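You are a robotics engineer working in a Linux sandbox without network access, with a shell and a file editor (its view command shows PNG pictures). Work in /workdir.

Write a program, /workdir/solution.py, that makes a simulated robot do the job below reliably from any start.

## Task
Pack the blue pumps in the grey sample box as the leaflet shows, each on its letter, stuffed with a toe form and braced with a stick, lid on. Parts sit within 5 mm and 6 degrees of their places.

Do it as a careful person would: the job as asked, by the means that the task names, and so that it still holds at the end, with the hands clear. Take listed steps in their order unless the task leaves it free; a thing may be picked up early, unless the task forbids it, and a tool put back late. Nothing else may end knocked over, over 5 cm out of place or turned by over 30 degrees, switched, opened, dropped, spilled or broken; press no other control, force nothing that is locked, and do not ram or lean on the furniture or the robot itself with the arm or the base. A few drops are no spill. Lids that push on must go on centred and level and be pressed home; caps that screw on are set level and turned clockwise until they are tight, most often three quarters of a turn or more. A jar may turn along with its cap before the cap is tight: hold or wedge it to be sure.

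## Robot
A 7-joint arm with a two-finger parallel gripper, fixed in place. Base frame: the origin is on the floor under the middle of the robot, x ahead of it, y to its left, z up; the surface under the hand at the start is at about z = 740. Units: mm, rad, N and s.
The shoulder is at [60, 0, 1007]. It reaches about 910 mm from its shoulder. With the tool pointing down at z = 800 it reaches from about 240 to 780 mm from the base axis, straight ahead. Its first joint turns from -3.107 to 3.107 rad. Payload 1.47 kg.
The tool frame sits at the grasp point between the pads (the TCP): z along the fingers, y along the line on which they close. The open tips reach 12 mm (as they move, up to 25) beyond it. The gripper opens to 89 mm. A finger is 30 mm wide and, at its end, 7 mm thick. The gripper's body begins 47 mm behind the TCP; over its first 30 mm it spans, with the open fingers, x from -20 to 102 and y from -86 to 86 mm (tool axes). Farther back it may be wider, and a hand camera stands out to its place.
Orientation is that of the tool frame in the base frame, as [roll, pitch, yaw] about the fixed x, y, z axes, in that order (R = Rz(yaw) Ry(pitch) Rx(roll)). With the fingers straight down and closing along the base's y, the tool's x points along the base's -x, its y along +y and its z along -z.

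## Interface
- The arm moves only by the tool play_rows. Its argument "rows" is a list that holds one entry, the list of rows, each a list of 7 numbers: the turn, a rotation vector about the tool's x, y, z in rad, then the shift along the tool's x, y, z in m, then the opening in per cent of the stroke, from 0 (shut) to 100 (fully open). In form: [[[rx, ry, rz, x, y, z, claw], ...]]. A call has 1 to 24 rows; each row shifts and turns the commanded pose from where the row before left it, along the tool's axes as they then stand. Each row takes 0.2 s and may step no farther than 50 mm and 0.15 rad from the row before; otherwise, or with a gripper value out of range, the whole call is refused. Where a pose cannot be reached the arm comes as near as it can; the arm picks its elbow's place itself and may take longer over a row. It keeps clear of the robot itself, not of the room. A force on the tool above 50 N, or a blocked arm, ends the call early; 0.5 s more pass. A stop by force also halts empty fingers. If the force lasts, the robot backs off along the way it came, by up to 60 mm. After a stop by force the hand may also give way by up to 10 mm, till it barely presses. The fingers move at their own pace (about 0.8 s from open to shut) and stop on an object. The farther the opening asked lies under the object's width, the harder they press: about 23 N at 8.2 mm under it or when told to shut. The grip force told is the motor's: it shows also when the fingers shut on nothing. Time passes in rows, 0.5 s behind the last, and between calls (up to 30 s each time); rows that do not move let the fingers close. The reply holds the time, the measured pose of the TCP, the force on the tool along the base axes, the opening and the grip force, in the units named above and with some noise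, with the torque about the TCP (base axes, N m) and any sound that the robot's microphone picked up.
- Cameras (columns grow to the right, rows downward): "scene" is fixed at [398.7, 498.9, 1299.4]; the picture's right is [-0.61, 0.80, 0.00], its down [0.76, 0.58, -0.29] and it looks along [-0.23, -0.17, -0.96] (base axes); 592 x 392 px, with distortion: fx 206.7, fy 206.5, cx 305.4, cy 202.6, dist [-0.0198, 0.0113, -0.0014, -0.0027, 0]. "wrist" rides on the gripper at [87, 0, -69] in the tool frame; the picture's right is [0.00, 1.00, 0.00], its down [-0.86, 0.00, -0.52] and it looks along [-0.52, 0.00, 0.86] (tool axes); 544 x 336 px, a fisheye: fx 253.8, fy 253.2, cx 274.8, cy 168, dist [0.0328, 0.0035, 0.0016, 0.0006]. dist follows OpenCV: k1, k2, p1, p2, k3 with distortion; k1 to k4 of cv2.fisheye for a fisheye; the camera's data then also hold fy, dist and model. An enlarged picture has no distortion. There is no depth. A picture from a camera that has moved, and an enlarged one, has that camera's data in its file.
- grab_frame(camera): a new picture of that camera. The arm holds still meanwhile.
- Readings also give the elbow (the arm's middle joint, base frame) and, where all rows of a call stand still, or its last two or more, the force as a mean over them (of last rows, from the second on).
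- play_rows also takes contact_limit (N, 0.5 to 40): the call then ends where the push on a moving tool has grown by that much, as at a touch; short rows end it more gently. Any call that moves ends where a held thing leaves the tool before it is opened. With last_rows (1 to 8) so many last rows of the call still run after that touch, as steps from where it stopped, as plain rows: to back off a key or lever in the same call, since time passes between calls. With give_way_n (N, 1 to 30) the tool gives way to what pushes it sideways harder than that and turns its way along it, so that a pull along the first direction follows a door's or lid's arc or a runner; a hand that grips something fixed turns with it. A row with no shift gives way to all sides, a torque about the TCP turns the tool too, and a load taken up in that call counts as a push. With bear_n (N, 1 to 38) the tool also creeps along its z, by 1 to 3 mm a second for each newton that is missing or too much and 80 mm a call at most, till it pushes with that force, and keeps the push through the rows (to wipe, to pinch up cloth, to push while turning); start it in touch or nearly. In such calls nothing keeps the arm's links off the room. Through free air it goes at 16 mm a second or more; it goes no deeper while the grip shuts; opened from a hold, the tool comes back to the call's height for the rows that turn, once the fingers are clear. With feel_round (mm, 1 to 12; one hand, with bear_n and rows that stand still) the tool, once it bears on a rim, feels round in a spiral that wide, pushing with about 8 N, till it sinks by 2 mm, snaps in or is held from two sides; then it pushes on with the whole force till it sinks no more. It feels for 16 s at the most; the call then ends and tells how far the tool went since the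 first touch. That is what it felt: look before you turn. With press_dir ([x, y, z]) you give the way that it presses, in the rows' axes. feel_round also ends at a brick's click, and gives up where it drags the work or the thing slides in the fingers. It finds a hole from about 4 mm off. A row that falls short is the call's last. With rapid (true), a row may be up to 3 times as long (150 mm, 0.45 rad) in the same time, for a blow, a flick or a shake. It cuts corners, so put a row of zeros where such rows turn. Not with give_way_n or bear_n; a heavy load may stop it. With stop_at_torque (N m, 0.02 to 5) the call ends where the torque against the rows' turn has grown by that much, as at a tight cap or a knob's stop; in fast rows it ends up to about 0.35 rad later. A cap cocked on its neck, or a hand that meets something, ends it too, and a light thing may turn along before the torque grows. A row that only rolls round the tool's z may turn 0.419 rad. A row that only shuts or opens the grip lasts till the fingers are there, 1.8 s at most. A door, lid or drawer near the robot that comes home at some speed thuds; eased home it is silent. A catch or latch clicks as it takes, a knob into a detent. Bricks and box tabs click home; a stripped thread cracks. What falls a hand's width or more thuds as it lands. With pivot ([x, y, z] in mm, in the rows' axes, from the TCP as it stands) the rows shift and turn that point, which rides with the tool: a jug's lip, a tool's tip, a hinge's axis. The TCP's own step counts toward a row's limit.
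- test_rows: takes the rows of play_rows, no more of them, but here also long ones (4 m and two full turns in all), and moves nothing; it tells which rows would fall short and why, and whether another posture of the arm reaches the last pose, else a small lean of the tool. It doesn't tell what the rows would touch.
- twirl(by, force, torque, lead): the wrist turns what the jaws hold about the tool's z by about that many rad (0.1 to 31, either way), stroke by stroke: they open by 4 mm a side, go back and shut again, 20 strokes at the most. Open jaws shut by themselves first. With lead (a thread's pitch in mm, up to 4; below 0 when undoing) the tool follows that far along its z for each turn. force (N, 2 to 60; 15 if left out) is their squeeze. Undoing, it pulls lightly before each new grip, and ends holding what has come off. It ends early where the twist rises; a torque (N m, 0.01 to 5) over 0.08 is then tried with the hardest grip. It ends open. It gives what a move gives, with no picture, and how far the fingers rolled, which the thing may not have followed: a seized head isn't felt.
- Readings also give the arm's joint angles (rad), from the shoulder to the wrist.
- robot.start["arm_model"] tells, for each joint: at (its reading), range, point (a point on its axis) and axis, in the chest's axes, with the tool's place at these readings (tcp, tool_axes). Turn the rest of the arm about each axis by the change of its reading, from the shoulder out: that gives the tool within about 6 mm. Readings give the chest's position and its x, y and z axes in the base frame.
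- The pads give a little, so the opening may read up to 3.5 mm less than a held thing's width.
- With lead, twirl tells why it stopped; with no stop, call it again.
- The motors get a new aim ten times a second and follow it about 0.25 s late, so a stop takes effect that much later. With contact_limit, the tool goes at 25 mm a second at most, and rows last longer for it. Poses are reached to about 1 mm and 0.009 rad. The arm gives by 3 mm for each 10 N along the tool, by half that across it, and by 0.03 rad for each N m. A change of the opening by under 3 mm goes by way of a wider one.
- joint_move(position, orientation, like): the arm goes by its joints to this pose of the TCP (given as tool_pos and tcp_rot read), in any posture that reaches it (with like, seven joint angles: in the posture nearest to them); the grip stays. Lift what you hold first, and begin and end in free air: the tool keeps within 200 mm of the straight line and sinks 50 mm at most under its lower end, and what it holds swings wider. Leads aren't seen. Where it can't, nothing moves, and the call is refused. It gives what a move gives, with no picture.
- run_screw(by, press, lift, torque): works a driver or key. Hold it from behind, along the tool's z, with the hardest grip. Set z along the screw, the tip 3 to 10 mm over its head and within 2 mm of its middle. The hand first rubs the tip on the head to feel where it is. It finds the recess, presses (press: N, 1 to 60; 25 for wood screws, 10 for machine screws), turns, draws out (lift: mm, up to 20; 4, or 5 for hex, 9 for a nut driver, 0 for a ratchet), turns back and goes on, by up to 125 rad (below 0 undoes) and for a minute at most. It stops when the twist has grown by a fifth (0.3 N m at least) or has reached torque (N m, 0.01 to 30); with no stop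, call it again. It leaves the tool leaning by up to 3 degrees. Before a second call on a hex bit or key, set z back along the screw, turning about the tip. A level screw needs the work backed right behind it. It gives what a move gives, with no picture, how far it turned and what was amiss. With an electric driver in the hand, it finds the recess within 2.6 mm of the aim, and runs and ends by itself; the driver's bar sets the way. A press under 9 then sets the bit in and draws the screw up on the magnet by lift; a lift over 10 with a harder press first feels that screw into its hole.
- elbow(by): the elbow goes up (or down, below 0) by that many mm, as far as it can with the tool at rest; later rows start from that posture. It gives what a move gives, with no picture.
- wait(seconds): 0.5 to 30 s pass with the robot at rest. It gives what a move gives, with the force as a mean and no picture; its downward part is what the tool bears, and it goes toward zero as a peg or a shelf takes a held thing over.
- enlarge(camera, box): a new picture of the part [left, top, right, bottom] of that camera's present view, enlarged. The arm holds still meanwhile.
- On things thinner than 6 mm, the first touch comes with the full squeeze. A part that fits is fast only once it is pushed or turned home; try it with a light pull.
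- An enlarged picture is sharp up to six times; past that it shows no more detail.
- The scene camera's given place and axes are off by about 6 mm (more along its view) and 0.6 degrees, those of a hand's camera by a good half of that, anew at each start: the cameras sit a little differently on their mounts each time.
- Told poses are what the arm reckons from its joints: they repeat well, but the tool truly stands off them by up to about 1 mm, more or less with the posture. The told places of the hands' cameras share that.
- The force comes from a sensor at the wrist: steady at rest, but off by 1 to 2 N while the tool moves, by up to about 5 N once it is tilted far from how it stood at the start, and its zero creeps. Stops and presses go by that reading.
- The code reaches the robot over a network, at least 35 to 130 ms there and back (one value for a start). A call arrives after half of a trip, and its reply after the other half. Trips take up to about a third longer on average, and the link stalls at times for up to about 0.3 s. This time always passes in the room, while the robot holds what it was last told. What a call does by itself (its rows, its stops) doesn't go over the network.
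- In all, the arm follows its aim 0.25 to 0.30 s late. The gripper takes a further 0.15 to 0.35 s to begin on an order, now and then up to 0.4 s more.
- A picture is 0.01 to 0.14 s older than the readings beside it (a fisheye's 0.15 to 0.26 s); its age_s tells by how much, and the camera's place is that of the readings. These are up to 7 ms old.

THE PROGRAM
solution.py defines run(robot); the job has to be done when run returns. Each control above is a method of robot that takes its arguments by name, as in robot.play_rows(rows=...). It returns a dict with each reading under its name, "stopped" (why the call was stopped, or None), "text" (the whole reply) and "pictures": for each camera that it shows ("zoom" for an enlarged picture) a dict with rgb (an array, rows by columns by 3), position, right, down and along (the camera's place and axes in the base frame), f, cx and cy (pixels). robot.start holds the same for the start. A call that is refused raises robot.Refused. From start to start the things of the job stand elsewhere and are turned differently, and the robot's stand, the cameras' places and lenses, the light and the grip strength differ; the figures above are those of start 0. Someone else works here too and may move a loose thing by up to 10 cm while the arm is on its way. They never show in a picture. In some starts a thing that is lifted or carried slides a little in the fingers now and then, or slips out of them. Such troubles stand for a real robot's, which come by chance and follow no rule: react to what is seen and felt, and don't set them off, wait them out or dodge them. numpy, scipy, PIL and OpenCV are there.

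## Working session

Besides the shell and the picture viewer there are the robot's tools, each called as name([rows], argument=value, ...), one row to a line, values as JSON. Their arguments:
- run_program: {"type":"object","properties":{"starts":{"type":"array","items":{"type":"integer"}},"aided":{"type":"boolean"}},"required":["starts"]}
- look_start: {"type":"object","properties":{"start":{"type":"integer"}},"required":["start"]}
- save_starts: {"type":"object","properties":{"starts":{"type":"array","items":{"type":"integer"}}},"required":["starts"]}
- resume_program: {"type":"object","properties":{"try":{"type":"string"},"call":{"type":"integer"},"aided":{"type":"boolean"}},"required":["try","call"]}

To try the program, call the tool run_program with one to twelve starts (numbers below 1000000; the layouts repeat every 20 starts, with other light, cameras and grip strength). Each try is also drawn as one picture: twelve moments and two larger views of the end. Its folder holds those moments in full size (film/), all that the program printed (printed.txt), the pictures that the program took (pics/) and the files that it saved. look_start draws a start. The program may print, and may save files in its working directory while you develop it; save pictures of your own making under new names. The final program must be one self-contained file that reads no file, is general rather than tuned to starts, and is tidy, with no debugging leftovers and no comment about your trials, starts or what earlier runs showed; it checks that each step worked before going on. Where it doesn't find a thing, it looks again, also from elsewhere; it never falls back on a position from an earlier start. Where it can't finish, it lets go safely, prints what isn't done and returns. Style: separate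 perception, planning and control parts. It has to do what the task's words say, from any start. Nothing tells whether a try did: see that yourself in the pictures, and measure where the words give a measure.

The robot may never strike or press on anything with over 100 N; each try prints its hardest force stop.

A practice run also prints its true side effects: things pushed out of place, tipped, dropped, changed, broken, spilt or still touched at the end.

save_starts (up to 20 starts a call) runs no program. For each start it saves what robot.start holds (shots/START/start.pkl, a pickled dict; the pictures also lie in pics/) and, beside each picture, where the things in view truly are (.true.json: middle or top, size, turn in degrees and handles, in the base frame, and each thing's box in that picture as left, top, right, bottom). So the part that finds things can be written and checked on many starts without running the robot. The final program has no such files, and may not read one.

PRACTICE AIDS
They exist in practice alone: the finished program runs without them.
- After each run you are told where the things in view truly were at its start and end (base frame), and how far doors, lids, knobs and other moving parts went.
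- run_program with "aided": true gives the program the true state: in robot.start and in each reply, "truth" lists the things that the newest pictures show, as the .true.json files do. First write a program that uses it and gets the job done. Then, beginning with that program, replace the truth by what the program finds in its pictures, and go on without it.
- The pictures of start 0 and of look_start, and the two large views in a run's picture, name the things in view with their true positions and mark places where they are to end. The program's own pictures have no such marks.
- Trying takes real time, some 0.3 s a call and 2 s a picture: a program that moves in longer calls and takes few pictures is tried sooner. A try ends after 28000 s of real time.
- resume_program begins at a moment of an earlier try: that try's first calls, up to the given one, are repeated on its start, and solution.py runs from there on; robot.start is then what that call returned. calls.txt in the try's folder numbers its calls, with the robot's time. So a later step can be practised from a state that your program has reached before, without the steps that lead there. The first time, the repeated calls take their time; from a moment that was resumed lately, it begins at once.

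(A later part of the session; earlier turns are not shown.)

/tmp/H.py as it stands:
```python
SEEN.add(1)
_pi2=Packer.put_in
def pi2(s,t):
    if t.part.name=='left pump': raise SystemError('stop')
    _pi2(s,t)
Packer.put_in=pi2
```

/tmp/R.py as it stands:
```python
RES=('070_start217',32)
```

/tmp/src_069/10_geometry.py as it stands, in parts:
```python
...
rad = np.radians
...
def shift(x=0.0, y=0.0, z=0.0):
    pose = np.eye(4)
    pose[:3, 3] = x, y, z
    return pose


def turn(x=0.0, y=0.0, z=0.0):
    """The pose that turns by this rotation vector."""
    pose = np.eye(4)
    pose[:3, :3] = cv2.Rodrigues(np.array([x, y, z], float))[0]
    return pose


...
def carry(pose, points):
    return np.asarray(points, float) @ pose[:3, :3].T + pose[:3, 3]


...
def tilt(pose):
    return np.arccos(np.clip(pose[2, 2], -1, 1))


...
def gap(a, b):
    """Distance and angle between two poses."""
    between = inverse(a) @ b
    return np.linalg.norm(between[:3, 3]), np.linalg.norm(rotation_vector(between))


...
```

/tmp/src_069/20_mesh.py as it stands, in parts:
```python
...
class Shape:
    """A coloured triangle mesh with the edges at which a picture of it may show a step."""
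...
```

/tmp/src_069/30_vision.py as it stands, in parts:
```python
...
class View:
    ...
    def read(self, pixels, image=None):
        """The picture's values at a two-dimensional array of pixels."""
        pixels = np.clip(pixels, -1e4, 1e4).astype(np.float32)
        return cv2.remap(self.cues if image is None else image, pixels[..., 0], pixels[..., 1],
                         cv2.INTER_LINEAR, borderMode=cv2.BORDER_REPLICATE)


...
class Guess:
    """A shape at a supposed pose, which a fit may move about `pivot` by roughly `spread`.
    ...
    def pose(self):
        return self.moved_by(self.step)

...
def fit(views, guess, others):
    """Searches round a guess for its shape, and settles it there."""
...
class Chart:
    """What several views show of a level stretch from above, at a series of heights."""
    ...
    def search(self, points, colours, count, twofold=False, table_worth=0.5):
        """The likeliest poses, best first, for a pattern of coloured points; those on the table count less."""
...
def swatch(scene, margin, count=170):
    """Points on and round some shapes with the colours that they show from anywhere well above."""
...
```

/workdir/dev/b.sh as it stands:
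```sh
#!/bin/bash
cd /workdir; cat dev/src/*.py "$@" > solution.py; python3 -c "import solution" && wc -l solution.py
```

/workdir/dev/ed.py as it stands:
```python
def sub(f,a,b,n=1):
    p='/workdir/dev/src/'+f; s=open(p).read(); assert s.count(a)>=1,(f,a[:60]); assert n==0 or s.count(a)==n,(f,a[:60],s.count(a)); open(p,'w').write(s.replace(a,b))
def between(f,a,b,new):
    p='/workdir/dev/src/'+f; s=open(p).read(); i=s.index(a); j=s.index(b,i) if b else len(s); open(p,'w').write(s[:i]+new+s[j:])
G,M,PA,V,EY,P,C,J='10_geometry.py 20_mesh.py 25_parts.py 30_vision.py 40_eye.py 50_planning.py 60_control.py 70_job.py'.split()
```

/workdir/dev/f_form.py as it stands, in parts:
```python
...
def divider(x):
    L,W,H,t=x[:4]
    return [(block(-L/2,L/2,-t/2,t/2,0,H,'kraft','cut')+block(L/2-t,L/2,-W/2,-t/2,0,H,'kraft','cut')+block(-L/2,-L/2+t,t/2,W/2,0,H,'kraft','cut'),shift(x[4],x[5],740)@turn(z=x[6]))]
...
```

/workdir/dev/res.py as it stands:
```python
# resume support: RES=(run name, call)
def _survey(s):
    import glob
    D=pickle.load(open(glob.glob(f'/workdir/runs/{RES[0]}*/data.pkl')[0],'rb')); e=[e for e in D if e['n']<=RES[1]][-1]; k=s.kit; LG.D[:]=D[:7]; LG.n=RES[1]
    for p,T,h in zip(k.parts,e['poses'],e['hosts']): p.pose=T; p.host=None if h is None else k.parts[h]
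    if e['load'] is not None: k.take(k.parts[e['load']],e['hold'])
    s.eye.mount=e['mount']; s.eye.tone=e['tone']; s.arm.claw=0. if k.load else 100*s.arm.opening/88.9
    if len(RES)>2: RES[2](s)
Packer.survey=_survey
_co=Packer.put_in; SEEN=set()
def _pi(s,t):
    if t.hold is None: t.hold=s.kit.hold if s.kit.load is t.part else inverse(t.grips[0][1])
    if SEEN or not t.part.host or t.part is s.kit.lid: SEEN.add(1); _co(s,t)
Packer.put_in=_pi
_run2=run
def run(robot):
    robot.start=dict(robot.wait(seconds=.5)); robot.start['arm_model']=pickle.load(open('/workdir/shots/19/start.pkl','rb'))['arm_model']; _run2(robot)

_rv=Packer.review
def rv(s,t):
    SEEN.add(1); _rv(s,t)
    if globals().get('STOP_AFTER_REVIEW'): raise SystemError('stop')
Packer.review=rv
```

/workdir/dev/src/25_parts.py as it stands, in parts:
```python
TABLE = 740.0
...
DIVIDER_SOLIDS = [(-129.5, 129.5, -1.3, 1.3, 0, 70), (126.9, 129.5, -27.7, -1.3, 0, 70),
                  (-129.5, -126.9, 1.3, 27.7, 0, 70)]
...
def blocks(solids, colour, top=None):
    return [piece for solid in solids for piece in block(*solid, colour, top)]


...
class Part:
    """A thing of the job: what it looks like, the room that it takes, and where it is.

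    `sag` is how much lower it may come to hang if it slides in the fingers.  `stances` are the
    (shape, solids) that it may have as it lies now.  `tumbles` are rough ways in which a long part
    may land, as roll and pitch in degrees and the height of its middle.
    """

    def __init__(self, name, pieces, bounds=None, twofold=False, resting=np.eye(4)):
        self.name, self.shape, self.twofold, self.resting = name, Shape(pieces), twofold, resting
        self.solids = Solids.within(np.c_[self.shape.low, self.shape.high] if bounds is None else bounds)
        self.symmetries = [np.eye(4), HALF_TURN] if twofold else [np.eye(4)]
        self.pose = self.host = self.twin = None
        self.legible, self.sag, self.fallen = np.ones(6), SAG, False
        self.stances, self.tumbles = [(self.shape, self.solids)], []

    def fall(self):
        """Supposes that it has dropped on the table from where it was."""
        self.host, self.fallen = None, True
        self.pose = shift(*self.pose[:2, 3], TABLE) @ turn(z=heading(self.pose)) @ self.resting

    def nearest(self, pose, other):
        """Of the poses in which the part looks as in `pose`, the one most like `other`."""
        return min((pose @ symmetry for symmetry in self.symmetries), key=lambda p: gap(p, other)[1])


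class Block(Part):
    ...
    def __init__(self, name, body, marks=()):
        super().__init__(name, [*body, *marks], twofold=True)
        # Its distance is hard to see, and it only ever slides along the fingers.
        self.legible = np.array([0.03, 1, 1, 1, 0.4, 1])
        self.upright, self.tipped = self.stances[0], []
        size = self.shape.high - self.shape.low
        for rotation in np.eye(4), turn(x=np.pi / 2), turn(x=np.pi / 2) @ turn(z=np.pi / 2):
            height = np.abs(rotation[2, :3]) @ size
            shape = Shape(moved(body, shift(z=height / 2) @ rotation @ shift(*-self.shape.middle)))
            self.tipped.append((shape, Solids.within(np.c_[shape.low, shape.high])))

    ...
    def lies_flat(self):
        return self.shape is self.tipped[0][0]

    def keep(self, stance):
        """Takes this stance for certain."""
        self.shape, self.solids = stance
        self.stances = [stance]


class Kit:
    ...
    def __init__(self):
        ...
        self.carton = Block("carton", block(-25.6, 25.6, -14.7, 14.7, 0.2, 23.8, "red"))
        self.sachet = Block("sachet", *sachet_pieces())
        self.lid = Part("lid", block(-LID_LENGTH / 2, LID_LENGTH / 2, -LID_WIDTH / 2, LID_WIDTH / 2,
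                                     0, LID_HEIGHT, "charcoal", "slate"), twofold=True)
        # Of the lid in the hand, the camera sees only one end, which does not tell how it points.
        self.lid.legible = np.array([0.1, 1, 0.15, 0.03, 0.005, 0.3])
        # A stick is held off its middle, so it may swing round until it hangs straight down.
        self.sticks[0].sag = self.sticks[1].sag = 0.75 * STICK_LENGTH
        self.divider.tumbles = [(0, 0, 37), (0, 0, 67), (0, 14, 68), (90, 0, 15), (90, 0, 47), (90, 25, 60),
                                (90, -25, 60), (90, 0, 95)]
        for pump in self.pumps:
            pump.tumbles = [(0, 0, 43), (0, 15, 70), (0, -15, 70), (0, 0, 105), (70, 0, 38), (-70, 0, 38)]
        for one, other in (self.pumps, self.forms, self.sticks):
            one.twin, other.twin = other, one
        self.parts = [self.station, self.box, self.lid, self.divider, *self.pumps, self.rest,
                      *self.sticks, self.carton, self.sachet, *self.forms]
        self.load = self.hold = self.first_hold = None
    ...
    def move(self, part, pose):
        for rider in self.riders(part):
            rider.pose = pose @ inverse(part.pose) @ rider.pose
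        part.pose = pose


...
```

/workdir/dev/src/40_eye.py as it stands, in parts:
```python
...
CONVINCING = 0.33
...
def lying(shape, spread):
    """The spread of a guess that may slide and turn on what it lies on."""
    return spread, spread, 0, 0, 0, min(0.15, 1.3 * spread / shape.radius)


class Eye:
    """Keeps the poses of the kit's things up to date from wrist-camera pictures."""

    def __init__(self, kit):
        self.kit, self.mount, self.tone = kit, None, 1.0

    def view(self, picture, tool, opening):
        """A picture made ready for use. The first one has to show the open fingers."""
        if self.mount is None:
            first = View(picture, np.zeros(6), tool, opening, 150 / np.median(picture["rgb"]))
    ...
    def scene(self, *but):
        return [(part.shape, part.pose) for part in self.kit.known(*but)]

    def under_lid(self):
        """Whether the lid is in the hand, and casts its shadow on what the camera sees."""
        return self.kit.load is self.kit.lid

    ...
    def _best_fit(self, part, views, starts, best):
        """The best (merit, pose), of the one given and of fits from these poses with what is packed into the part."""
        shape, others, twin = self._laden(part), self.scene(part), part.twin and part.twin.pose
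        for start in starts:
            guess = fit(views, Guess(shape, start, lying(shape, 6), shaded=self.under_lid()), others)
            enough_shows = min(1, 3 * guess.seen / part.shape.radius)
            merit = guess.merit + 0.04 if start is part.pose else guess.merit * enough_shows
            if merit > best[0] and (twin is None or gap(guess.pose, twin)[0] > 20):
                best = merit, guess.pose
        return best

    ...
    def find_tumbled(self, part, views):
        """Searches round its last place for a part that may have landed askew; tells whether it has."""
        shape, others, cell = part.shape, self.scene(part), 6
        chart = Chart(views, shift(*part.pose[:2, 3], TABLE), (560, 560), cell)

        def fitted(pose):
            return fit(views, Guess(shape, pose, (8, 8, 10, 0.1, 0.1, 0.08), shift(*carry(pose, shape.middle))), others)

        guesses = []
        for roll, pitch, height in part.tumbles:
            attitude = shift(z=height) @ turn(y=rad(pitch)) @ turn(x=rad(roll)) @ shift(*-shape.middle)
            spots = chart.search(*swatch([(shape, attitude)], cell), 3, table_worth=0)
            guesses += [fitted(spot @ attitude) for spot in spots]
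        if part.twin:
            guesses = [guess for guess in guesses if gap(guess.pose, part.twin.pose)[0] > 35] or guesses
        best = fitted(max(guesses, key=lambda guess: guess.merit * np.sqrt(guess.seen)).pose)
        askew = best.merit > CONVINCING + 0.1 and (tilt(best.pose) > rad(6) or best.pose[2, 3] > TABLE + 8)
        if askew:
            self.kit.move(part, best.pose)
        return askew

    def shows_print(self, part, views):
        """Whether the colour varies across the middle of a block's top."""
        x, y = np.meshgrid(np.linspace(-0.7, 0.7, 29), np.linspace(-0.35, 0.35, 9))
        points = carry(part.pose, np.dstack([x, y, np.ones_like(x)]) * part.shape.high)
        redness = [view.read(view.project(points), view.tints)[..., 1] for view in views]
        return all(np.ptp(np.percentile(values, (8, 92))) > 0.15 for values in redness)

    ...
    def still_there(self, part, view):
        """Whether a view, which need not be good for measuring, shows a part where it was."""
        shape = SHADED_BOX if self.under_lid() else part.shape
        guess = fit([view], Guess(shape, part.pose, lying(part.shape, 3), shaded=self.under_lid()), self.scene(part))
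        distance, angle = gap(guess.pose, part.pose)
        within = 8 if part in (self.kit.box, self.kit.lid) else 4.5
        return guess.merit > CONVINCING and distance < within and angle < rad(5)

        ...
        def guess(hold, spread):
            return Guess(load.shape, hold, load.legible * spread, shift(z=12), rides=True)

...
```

```bash
cd /workdir; python3 - <<'E'
exec(open('dev/ed.py').read())
sub(PA,'''    (shape, solids) that it may have as it lies now.  `tumbles` are rough ways in which a long part
    may land, as roll and pitch in degrees and the height of its middle.
''','''    (shape, solids) that it may have as it lies now.  `tumbles` are rough ways in which a long part
    may land, as roll and pitch in degrees and the height of its middle; `overturned` is its look on its side.
''')
sub(PA,'''        self.stances, self.tumbles = [(self.shape, self.solids)], []

    def fall(self):
        """Supposes that it has dropped on the table from where it was."""
        self.host, self.fallen = None, True
''','''        self.upright, self.overturned = (self.shape, self.solids), self.shape
        self.stances, self.tumbles = [self.upright], []

    def keep(self, stance):
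        """Takes this stance for certain."""
        self.shape, self.solids = stance
        self.stances = [stance]

    def fall(self):
        """Supposes that it has dropped on the table from where it was."""
        self.keep(self.upright)
        self.host, self.fallen = None, True
''')
sub(PA,"        self.upright, self.tipped = self.stances[0], []\n","        self.tipped = []\n")
sub(PA,'''        return self.shape is self.tipped[0][0]

    def keep(self, stance):
        """Takes this stance for certain."""
        self.shape, self.solids = stance
        self.stances = [stance]
''','''        return self.shape is self.tipped[0][0]
''')
sub(PA,'''        self.divider.tumbles = [''','''        self.divider.overturned = Shape(blocks(DIVIDER_SOLIDS[:1], "cut") + blocks(DIVIDER_SOLIDS[1:], "kraft", "cut"))
        self.divider.tumbles = [''')
sub(EY,'''class Eye:
''','''def loose_fit(part, spread):
    """The spread of a guess for a loose part, which may also rock a little if it has tumbled."""
    return np.add(lying(part.shape, spread), (0, 0, 2, 0.03, 0.02, 0) if part.fallen and part.tumbles else 0)


class Eye:
''')
sub(EY,"guess = fit(views, Guess(shape, start, lying(shape, 6), shaded=self.under_lid()), others)","guess = fit(views, Guess(shape, start, loose_fit(part, 6), shaded=self.under_lid()), others)")
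sub(EY,"Guess(shape, part.pose, lying(part.shape, 3), shaded","Guess(shape, part.pose, loose_fit(part, 3), shaded")
between(EY,"        shape, others, cell = part.shape, self.scene(part), 6\n","    def shows_print",'''        others, cell = self.scene(part), 6
        chart = Chart(views, shift(*part.pose[:2, 3], TABLE), (560, 560), cell)

        def fitted(shape, pose):
            return fit(views, Guess(shape, pose, (8, 8, 10, 0.1, 0.1, 0.08), shift(*carry(pose, shape.middle))), others)

        guesses = []
        for roll, pitch, height in part.tumbles:
            shape = part.overturned if roll else part.shape
            attitude = shift(z=height) @ turn(y=rad(pitch)) @ turn(x=rad(roll)) @ shift(*-shape.middle)
            spots = chart.search(*swatch([(shape, attitude)], cell), 3, table_worth=0)
            guesses += [fitted(shape, spot @ attitude) for spot in spots]
        if part.twin:
            guesses = [guess for guess in guesses if gap(guess.pose, part.twin.pose)[0] > 35] or guesses
        best = max(guesses, key=lambda guess: guess.merit * np.sqrt(guess.seen))
        best = fitted(best.shape, best.pose)
        askew = best.merit > CONVINCING + 0.1 and (tilt(best.pose) > rad(6) or best.pose[2, 3] > TABLE + 8)
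        if askew:
            part.keep((best.shape, part.solids))
            self.kit.move(part, best.pose)
        return askew

''')
E
sed -n '/def find_tumbled/,/def tell_pumps/p' dev/src/40_eye.py; sed -n 330,483p dev/src/30_vision.py; grep -n "" dev/ed.py; awk -F'[][|]' '$3>33 && $3<38' runs/066_start209/log.txt | cut -c1-100
```

```text
    def find_tumbled(self, part, views):
        """Searches round its last place for a part that may have landed askew; tells whether it has."""
        others, cell = self.scene(part), 6
        chart = Chart(views, shift(*part.pose[:2, 3], TABLE), (560, 560), cell)

        def fitted(shape, pose):
            return fit(views, Guess(shape, pose, (8, 8, 10, 0.1, 0.1, 0.08), shift(*carry(pose, shape.middle))), others)

        guesses = []
        for roll, pitch, height in part.tumbles:
            shape = part.overturned if roll else part.shape
            attitude = shift(z=height) @ turn(y=rad(pitch)) @ turn(x=rad(roll)) @ shift(*-shape.middle)
            spots = chart.search(*swatch([(shape, attitude)], cell), 3, table_worth=0)
            guesses += [fitted(shape, spot @ attitude) for spot in spots]
        if part.twin:
            guesses = [guess for guess in guesses if gap(guess.pose, part.twin.pose)[0] > 35] or guesses
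        best = max(guesses, key=lambda guess: guess.merit * np.sqrt(guess.seen))
        best = fitted(best.shape, best.pose)
        askew = best.merit > CONVINCING + 0.1 and (tilt(best.pose) > rad(6) or best.pose[2, 3] > TABLE + 8)
        if askew:
            part.keep((best.shape, part.solids))
            self.kit.move(part, best.pose)
        return askew

    def shows_print(self, part, views):
        """Whether the colour varies across the middle of a block's top."""
        x, y = np.meshgrid(np.linspace(-0.7, 0.7, 29), np.linspace(-0.35, 0.35, 9))
        points = carry(part.pose, np.dstack([x, y, np.ones_like(x)]) * part.shape.high)
        redness = [view.read(view.project(points), view.tints)[..., 1] for view in views]
        return all(np.ptp(np.percentile(values, (8, 92))) > 0.15 for values in redness)

    def tell_pumps_apart(self, views):
    rate(views, guesses, others)
    return mount


def mount_slopes(outline, pose):
    return np.stack([outline.slide(pose, motion(0.01 * k * MOUNT_SPREAD)) for k in np.eye(6)], 1) / 0.01


def rate(views, guesses, others):
    """Notes how much of each guess's outline is in view, and what share of that lies on edges."""
    totals = np.zeros((len(guesses), 3))
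    for k, outline in outlines(views, guesses, others, 3):
        total, colouring = outline.weights.sum(), outline.colouring()
        totals[k] += total, outline.hits() @ outline.weights, total * colouring.sum() / max(len(colouring), 1)
    for guess, (total, hit, coloured) in zip(guesses, totals):
        guess.seen, guess.support, guess.colour = total, hit / max(total, 1e-6), coloured / max(total, 1e-6)


def fit(views, guess, others):
    """Searches round a guess for its shape, and settles it there."""
    reach = 2.2 * max(guess.spread[:3].max(), guess.spread[3:].max() * guess.shape.radius * 0.7)
    seen = [outline for _, outline in outlines(views, [guess], others, reach)]
    if seen:
        guess.step = guess.step + best_step(seen, [guess.slopes(outline) for outline in seen])
        settle(views, [guess], others, (2.5, 1.4, 0.9))
    return guess


def between_ends(views, pose, others):
    """A stick's pose, shifted along it to where the edges of its sides begin and end."""
    shifts, gains = np.arange(-90, 91.0), 0.0
    for _, outline in outlines(views, [Guess(LONG_STICK, pose, np.zeros(6))], others, 3):
        past_end = np.abs(outline.points[:, 0] - shifts[:, None]) - STICK_LENGTH / 2
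        gains = gains + (past_end < 0) @ ((outline.hits() - 0.25) / outline.scales)
    gains = gains - 0.001 * np.abs(shifts)
    return pose @ shift(shifts[np.argmax(gains)])


def seat_camera(views):
    """A first estimate of how the camera sits on the hand, from where it sees the open fingers."""
    fingers = Guess(FINGERTIPS, np.eye(4), np.zeros(6), rides=True)
    mount = np.zeros(6)
    for _ in range(2):
        seen = [outline for _, outline in outlines(views, [fingers], [], 16)]
        shifts = np.array([1, 1, 1, 0, 0, 0])
        slopes = [mount_slopes(outline, outline.view.tool) * shifts for outline in seen]
        mount = mount + best_step(seen, slopes) * shifts * MOUNT_SPREAD
        for view in views:
            view.remount(mount)
    return settle(views, [fingers], [], (1.5, 0.8), mount)


def white_balance(views, scene, colour):
    """Gains for red, green and blue that give what has a known colour in the scene that colour."""
    samples = []
    for view in views:
        pixels = view.lattice(4).reshape(-1, 2)
        _, colours, owners = cast(view.origin, view.rays(pixels), scene + view.hand * (colour != "hand"))
        pixels = pixels[(colours == COLOUR_INDEX[colour]) & (owners == 0) & view.shows(pixels)]
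        if len(pixels):
            samples.append(view.read(pixels[None], cv2.GaussianBlur(view.rgb.astype(np.float32), (0, 0), 1.5))[0])
    return COLOURS[colour] / np.median(np.concatenate(samples), axis=0)


class Chart:
    """What several views show of a level stretch from above, at a series of heights."""

    UNSEEN = 0.15

    def __init__(self, views, middle, size, cell, hiding=()):
        self.views, self.cell = views, cell
        self.frame = middle @ shift(-size[0] / 2, -size[1] / 2)
        x, y = np.meshgrid(*(np.arange(0, extent, cell) for extent in size), indexing="ij")
        self.points = carry(self.frame, np.stack([x, y, 0 * x], axis=-1))
        self.open = [self._open_pixels(view, [*view.hand, *hiding]) for view in views]
        self.layers = {}

    def _open_pixels(self, view, hiding):
        """Where no known thing stands between the camera and the stretch."""
        pixels = view.lattice(4)
        rays = view.rays(pixels.reshape(-1, 2))
        depth = np.minimum(cast(view.origin, rays, hiding)[0], 1e5)
        free = (view.origin[2] + depth * rays[:, 2] < self.frame[2, 3] + 3).reshape(pixels.shape[:2])
        return cv2.resize((free & view.shows(pixels)).astype(np.float32), tuple(view.size.tolist()))

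    def evidence(self, level, colour):
        """How much each cell of a level looks like a colour; steep views count most."""
        if level not in self.layers:
            points, self.layers[level] = self.points + 10 * level * UP, []
            for view, free in zip(self.views, self.open):
                pixels = view.project(points)
                weight = unit(view.origin - points)[..., 2].clip(0) ** 6 * view.shows(pixels)
                weight *= view.read(pixels, free) > 0.99
                self.layers[level].append((weight.astype(np.float32), view.read(pixels, view.tints)))
        total, weights, table = 0.003 * self.UNSEEN, 0.003, COLOUR_INDEX["table"]
        for weight, tints in self.layers[level]:
            rival = 0 if colour == table else 0.8 * likeness(tints, table)
            total, weights = total + weight * likeness(tints, colour) * (1 - rival), weights + weight
        return total / weights

    def search(self, points, colours, count, twofold=False, table_worth=0.5):
        """The likeliest poses, best first, for a pattern of coloured points; those on the table count less."""
        reach = np.linalg.norm(points[:, :2], axis=1).max()
        pad, (rows, columns) = int(reach / self.cell) + 2, self.points.shape[:2]
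        keys = list(zip(np.rint(points[:, 2] / 10).astype(int), colours))
        padded = {key: np.pad(self.evidence(*key), pad, constant_values=self.UNSEEN)
                  * (table_worth if key[1] == COLOUR_INDEX["table"] else 1) for key in set(keys)}
        angles = np.arange(0, np.pi * (2 - twofold), min(rad(15), 1.3 * self.cell / reach))
        scores = np.zeros((len(angles), rows, columns), np.float32)
        for angle, score in zip(angles, scores):
            cells = np.rint(carry(turn(z=angle), points)[:, :2] / self.cell).astype(int) + pad
            for (i, j), key in zip(cells, keys):
                score += padded[key][i:i + rows, j:j + columns]
        poses = []
        for _ in range(count):
            k, i, j = np.unravel_index(scores.argmax(), scores.shape)
            poses.append(self.frame @ shift(i * self.cell, j * self.cell) @ turn(z=angles[k]))
            near = int(np.ceil(0.3 * reach / self.cell))
            alike = np.abs(wrap((angles - angles[k]) * (1 + twofold))) < rad(35) * (1 + twofold)
            scores[alike, max(i - near, 0):i + near + 1, max(j - near, 0):j + near + 1] = -1
        return poses


def swatch(scene, margin, count=170):
    """Points on and round some shapes with the colours that they show from anywhere well above."""
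    corners = np.concatenate([carry(pose, shape.corners) for shape, pose in scene])
    low, high = corners.min(axis=0), corners.max(axis=0)
    random = np.random.default_rng(0)
    border = 4 + 2 * margin + 0.25 * high[2]
    aims = random.uniform(low - (border, border, 0), high + (border, border, 0), (3000, 3))
    eyes = (low + high) / 2 + 3000 * np.array([(x, y, 1) for x in (-0.2, 0.2) for y in (-0.2, 0.2)])
    eye = eyes[random.integers(len(eyes), size=len(aims))]
    points, colours = np.zeros_like(aims), np.zeros(len(aims), int)
    for origin in eyes:
        mine = np.all(eye == origin, axis=1)
        rays = unit(aims[mine] - origin)
        depth, colours[mine], _ = cast(origin, rays, scene)
        points[mine] = origin + rays * np.minimum(depth, (-1 - origin[2]) / rays[:, 2])[:, None]
    steady = np.all([cast(origin, unit(points - origin), scene)[1] == colours for origin in eyes], axis=0)
    points, colours = points[steady], colours[steady]
    odds = 1 / np.sqrt(np.bincount(colours))[colours]
    chosen = random.choice(len(points), count, replace=False, p=odds / odds.sum())
    return points[chosen], colours[chosen]


def table_swatch():
    """Coloured points to either side of the table's three free edges."""
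    marks, neighbours = [], ((1, "steel"), (-1, "green"))
    for gap_to_edge in (12, 30):
        for y in np.linspace(-TABLE_SIDE + 30, TABLE_SIDE - 30, 30):
            marks += [(gap_to_edge, y, "table"), (-gap_to_edge, y, "ground")]
        for x, (side, colour) in itertools.product(np.linspace(20, TABLE_DEPTH - 20, 16), neighbours):
            marks += [(x, side * (TABLE_SIDE - gap_to_edge), "table"), (x, side * (TABLE_SIDE + gap_to_edge), colour)]
    return np.array([(x, y, 0) for x, y, _ in marks]), np.array([COLOUR_INDEX[colour] for *_, colour in marks])
1:def sub(f,a,b,n=1):
2:    p='/workdir/dev/src/'+f; s=open(p).read(); assert s.count(a)>=1,(f,a[:60]); assert n==0 or s.count(a)==n,(f,a[:60],s.count(a)); open(p,'w').write(s.replace(a,b))
3:def between(f,a,b,new):
4:    p='/workdir/dev/src/'+f; s=open(p).read(); i=s.index(a); j=s.index(b,i) if b else len(s); open(p,'w').write(s[:i]+new+s[j:])
5:G,M,PA,V,EY,P,C,J='10_geometry.py 20_mesh.py 25_parts.py 30_vision.py 40_eye.py 50_planning.py 60_control.py 70_job.py'.split()
[76|34]   SLIDE divider [-26.3   1.5 109.5] at [230.  60.  62.] tilt 90
[76|34]   STOP row 24: the held thing left the tool; the comma F [ 0.1 -0.2  0. ] w 0.0
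[76|34] PRINT Once more: stopped in row 24: the held thing left the tool; the commanded pose is now 
[77|36]   #9 track divider FAIL m0.22 n266 c0.39 (25.3,-7.1,110.1,-21.2|t0/90) 
[77|36] SEATED divider est [  9.    0.3 135.1] -0.0 true [-18.   -2.3  25. ] 21.0
```

```bash
cd /workdir; echo "RES=('066_start209',36)" > /tmp/R.py; dev/b.sh dev/log.py dev/res.py /tmp/H.py /tmp/R.py
```

```text
2584 solution.py
```

resume_program(try="066_start209", call=36, aided=true)

```text
start 209: the program ran to its end; ended at 262 s after 99 calls; force stops 0; side effects: none; picture: runs/072_start209/film.png
truly, at the start (base frame, mm): sample box middle [531.0, 119.0, 787.0], turned -89.0 degrees; sample box lid middle [496.0, 435.0, 756.0], turned 3.0 degrees; box divider middle [372.0, 77.0, 775.0], turned -91.0 degrees; left blue pump middle [475.0, -209.0, 781.0], turned -179.0 degrees; pulp toe form middle [566.0, -125.0, 755.0], turned 169.0 degrees; shoe stick middle [685.0, -194.0, 759.0], turned -169.0 degrees; right blue pump middle [369.0, -205.0, 781.0], turned -177.0 degrees; pulp toe form middle [560.0, -234.0, 755.0], turned 179.0 degrees; shoe stick middle [726.0, -186.0, 759.0], turned -169.0 degrees; drying sachet middle [579.0, -306.0, 748.0], turned -91.0 degrees; heel tip carton middle [735.0, 399.0, 752.0], turned 150.0 degrees; leaflet middle [722.0, 100.0, 963.0], turned -90.0 degrees
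truly, at the end (base frame, mm): sample box middle [531.0, 119.0, 787.0], turned -89.0 degrees; sample box lid middle [496.0, 435.0, 756.0], turned 3.0 degrees; box divider middle [532.0, 143.0, 777.0], turned -89.0 degrees; left blue pump middle [475.0, -209.0, 781.0], turned -179.0 degrees; pulp toe form middle [566.0, -125.0, 755.0], turned 169.0 degrees; shoe stick middle [685.0, -194.0, 759.0], turned -169.0 degrees; right blue pump middle [369.0, -205.0, 781.0], turned -177.0 degrees; pulp toe form middle [560.0, -234.0, 755.0], turned 179.0 degrees; shoe stick middle [726.0, -186.0, 759.0], turned -169.0 degrees; drying sachet middle [579.0, -306.0, 748.0], turned -91.0 degrees; leaflet middle [722.0, 100.0, 963.0], turned -90.0 degrees; stick rest middle [705.0, -190.0, 750.0], turned -79.0 degrees
truly, parts that move: pink shoebox right inner wall turns from 90 (shut) to 0 (open) degrees: 0 at the start, 0 to 0 on the way, 0 at the end
```

```bash
cd /workdir; d=$(ls -d runs/072*); echo $d; cut -c1-150 $d/log.txt | grep -v "^ " | head -70
```

```text
runs/072_start209
[78|37]   #7 track divider FAIL m0.19 n264 c0.49 (25.3,-7.1,110.1,-21.2|t0/90) 
[78|37] SEATED divider est [  9.    0.3 135.1] -0.0 true [-18.   -2.3  25. ] 21.0
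[83|41]   q [-26   5  41 115  -3  62 106] r 486
[91|45]   q [-36   6  52 115  -5  62 -73] r 486
[91|46]   #9 locat box OK m0.40 n287 c0.51 (-0.7,0.0,0.0,-0.2|t0/0) 
[91|46]   #9 track box OK m0.48 n589 c0.55 (-0.7,-0.0,0.0,-0.2|t0/0) 
[100|49]   q [-23  10  35 123  -7  49 105] r 480
[100|50]   #10 find_ divider FAIL m0.31 n602 c0.27 (25.5,-7.0,110.1,-21.2|t0/90) 
[109|56]   #12 find_ divider OK m0.63 n388 c0.89 (3.7,35.0,38.0,-0.3|t91/90) 
[109|56] PRINT Once more: the divider is not in the box.
[109|56] STAND_UP divider
[109|56] ROLL_OVER divider
[109|56] FETCH divider
[119|60]   #13 locat divider OK m0.84 n309 c0.94 (0.8,34.9,35.5,-0.2|t91/90) 
[122|62]   #14 still divider OK m0.87 n144 c0.90 (0.8,34.9,35.5,-0.2|t91/90) fit(0.8,34.5,35.5,-0.2|t91/90)
[132|66] DELIVER divider
[132|67]   #15 refit divider OK m0.82 n85 c0.93 (0.7,34.5,34.8,-0.3|t91/89) dh [0.2 0.3 0.8] [-0.6 -0.   0.3]
[139|69]   SLIDE divider [0.3 0.3 5.3] at [197. 336. 148.] tilt 90
[141|71]   #16 refit divider OK m0.87 n91 c0.93 (0.5,35.1,35.4,0.4|t91/90) dh [-0.5 -0.2  3.9] [ 0.5  3.5 -0.2]
[144|73]   #17 refit divider OK m0.88 n90 c0.89 (1.1,35.2,33.9,-0.4|t89/89) dh [0.  0.3 0.1] [-0.4  0.1  0. ]
[148|74]   STOP row 15: the force on the tool changed by as muc F [ 0.1 -0.1  0.4] w 69.8
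[161|83]   #19 find_ divider OK m0.92 n402 c0.85 (-1.0,35.2,34.4,0.3|t89/90) 
[161|83] ROLL_OVER divider
[161|83] FETCH divider
[170|87]   #20 locat divider OK m0.75 n279 c0.75 (-4.7,34.4,35.4,0.2|t89/90) 
[174|89]   #21 still divider OK m0.81 n320 c0.89 (-4.7,34.4,35.4,0.2|t89/90) fit(-0.9,35.2,33.9,0.2|t90/90)
[178|91]   shut 2.5 24.2
[182|93] DELIVER divider
[182|94]   #22 refit divider OK m0.83 n268 c0.74 (-0.5,35.0,35.2,0.1|t88/90) dh [-1.6 -0.3  0.1] [ 0.  -0.9  0.1]
[192|98]   #23 refit divider OK m0.78 n270 c0.84 (-0.4,1.5,0.7,0.7|t0/2) dh [ 0.8  0.5 -0.2] [-0.3 -0.1 -0.3]
[196|100]   #24 refit divider OK m0.76 n269 c0.78 (-0.3,1.4,0.0,0.4|t1/2) dh [ 0.2 -0.5 -0.3] [0.5 0.5 0.2]
[200|101]   STOP row 15: the force on the tool changed by as muc F [-0.1  0.1  0.5] w 2.5
[213|110]   #26 find_ divider OK m0.77 n398 c0.73 (1.0,-1.1,-0.6,0.3|t1/0) 
[213|110] FETCH divider
[221|114]   #27 locat divider OK m0.83 n285 c0.74 (0.2,-0.7,0.0,0.4|t0/0) 
[223|116]   #28 still divider OK m0.83 n285 c0.73 (0.2,-0.7,0.0,0.4|t0/0) fit(-0.6,-0.0,0.8,0.4|t1/0)
[227|118]   shut 2.5 24.8
[232|120] DELIVER divider
[232|121]   #29 refit divider OK m0.82 n172 c0.63 (-0.6,-0.2,0.3,0.4|t0/0) dh [-0.5  0.6 -0.9] [-0.4 -0.2 -0.2]
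[242|126]   #30 locat box OK m0.66 n257 c0.82 (-0.7,0.0,0.0,-0.2|t0/0) 
[242|126]   #30 refit divider OK m0.81 n173 c0.63 (0.1,-0.4,0.3,-0.3|t0/1) dh [0.3 0.  0.2] [ 0.2 -0.1  0.3]
[242|126]   #30 track box OK m0.66 n258 c0.84 (-0.7,0.0,0.0,-0.2|t0/0) 
[246|128]   #31 refit divider OK m0.80 n167 c0.64 (0.1,-0.6,-0.8,-0.4|t0/0) dh [-0.3  0.1  1. ] [-0.   0.1 -0. ]
[246|128]   #31 track box OK m0.68 n237 c0.78 (-0.5,-0.0,0.0,-0.2|t0/0) 
[262|134]   #32 track divider OK m0.77 n294 c0.67 (0.7,-0.3,0.1,-0.2|t0/0) 
[262|134] SEATED divider est [0.2 1.  0.1] 0.0 true [-1.   1.4  0. ] 0.0
[262|134] CRASH Traceback (most recent call last):
SystemError: stop

[262|134] END cpu 24
```

```bash
cd /workdir; rm -rf /tmp/src_072; cp -r dev/src /tmp/src_072; dev/b.sh dev/log.py
```

```text
2554 solution.py
```

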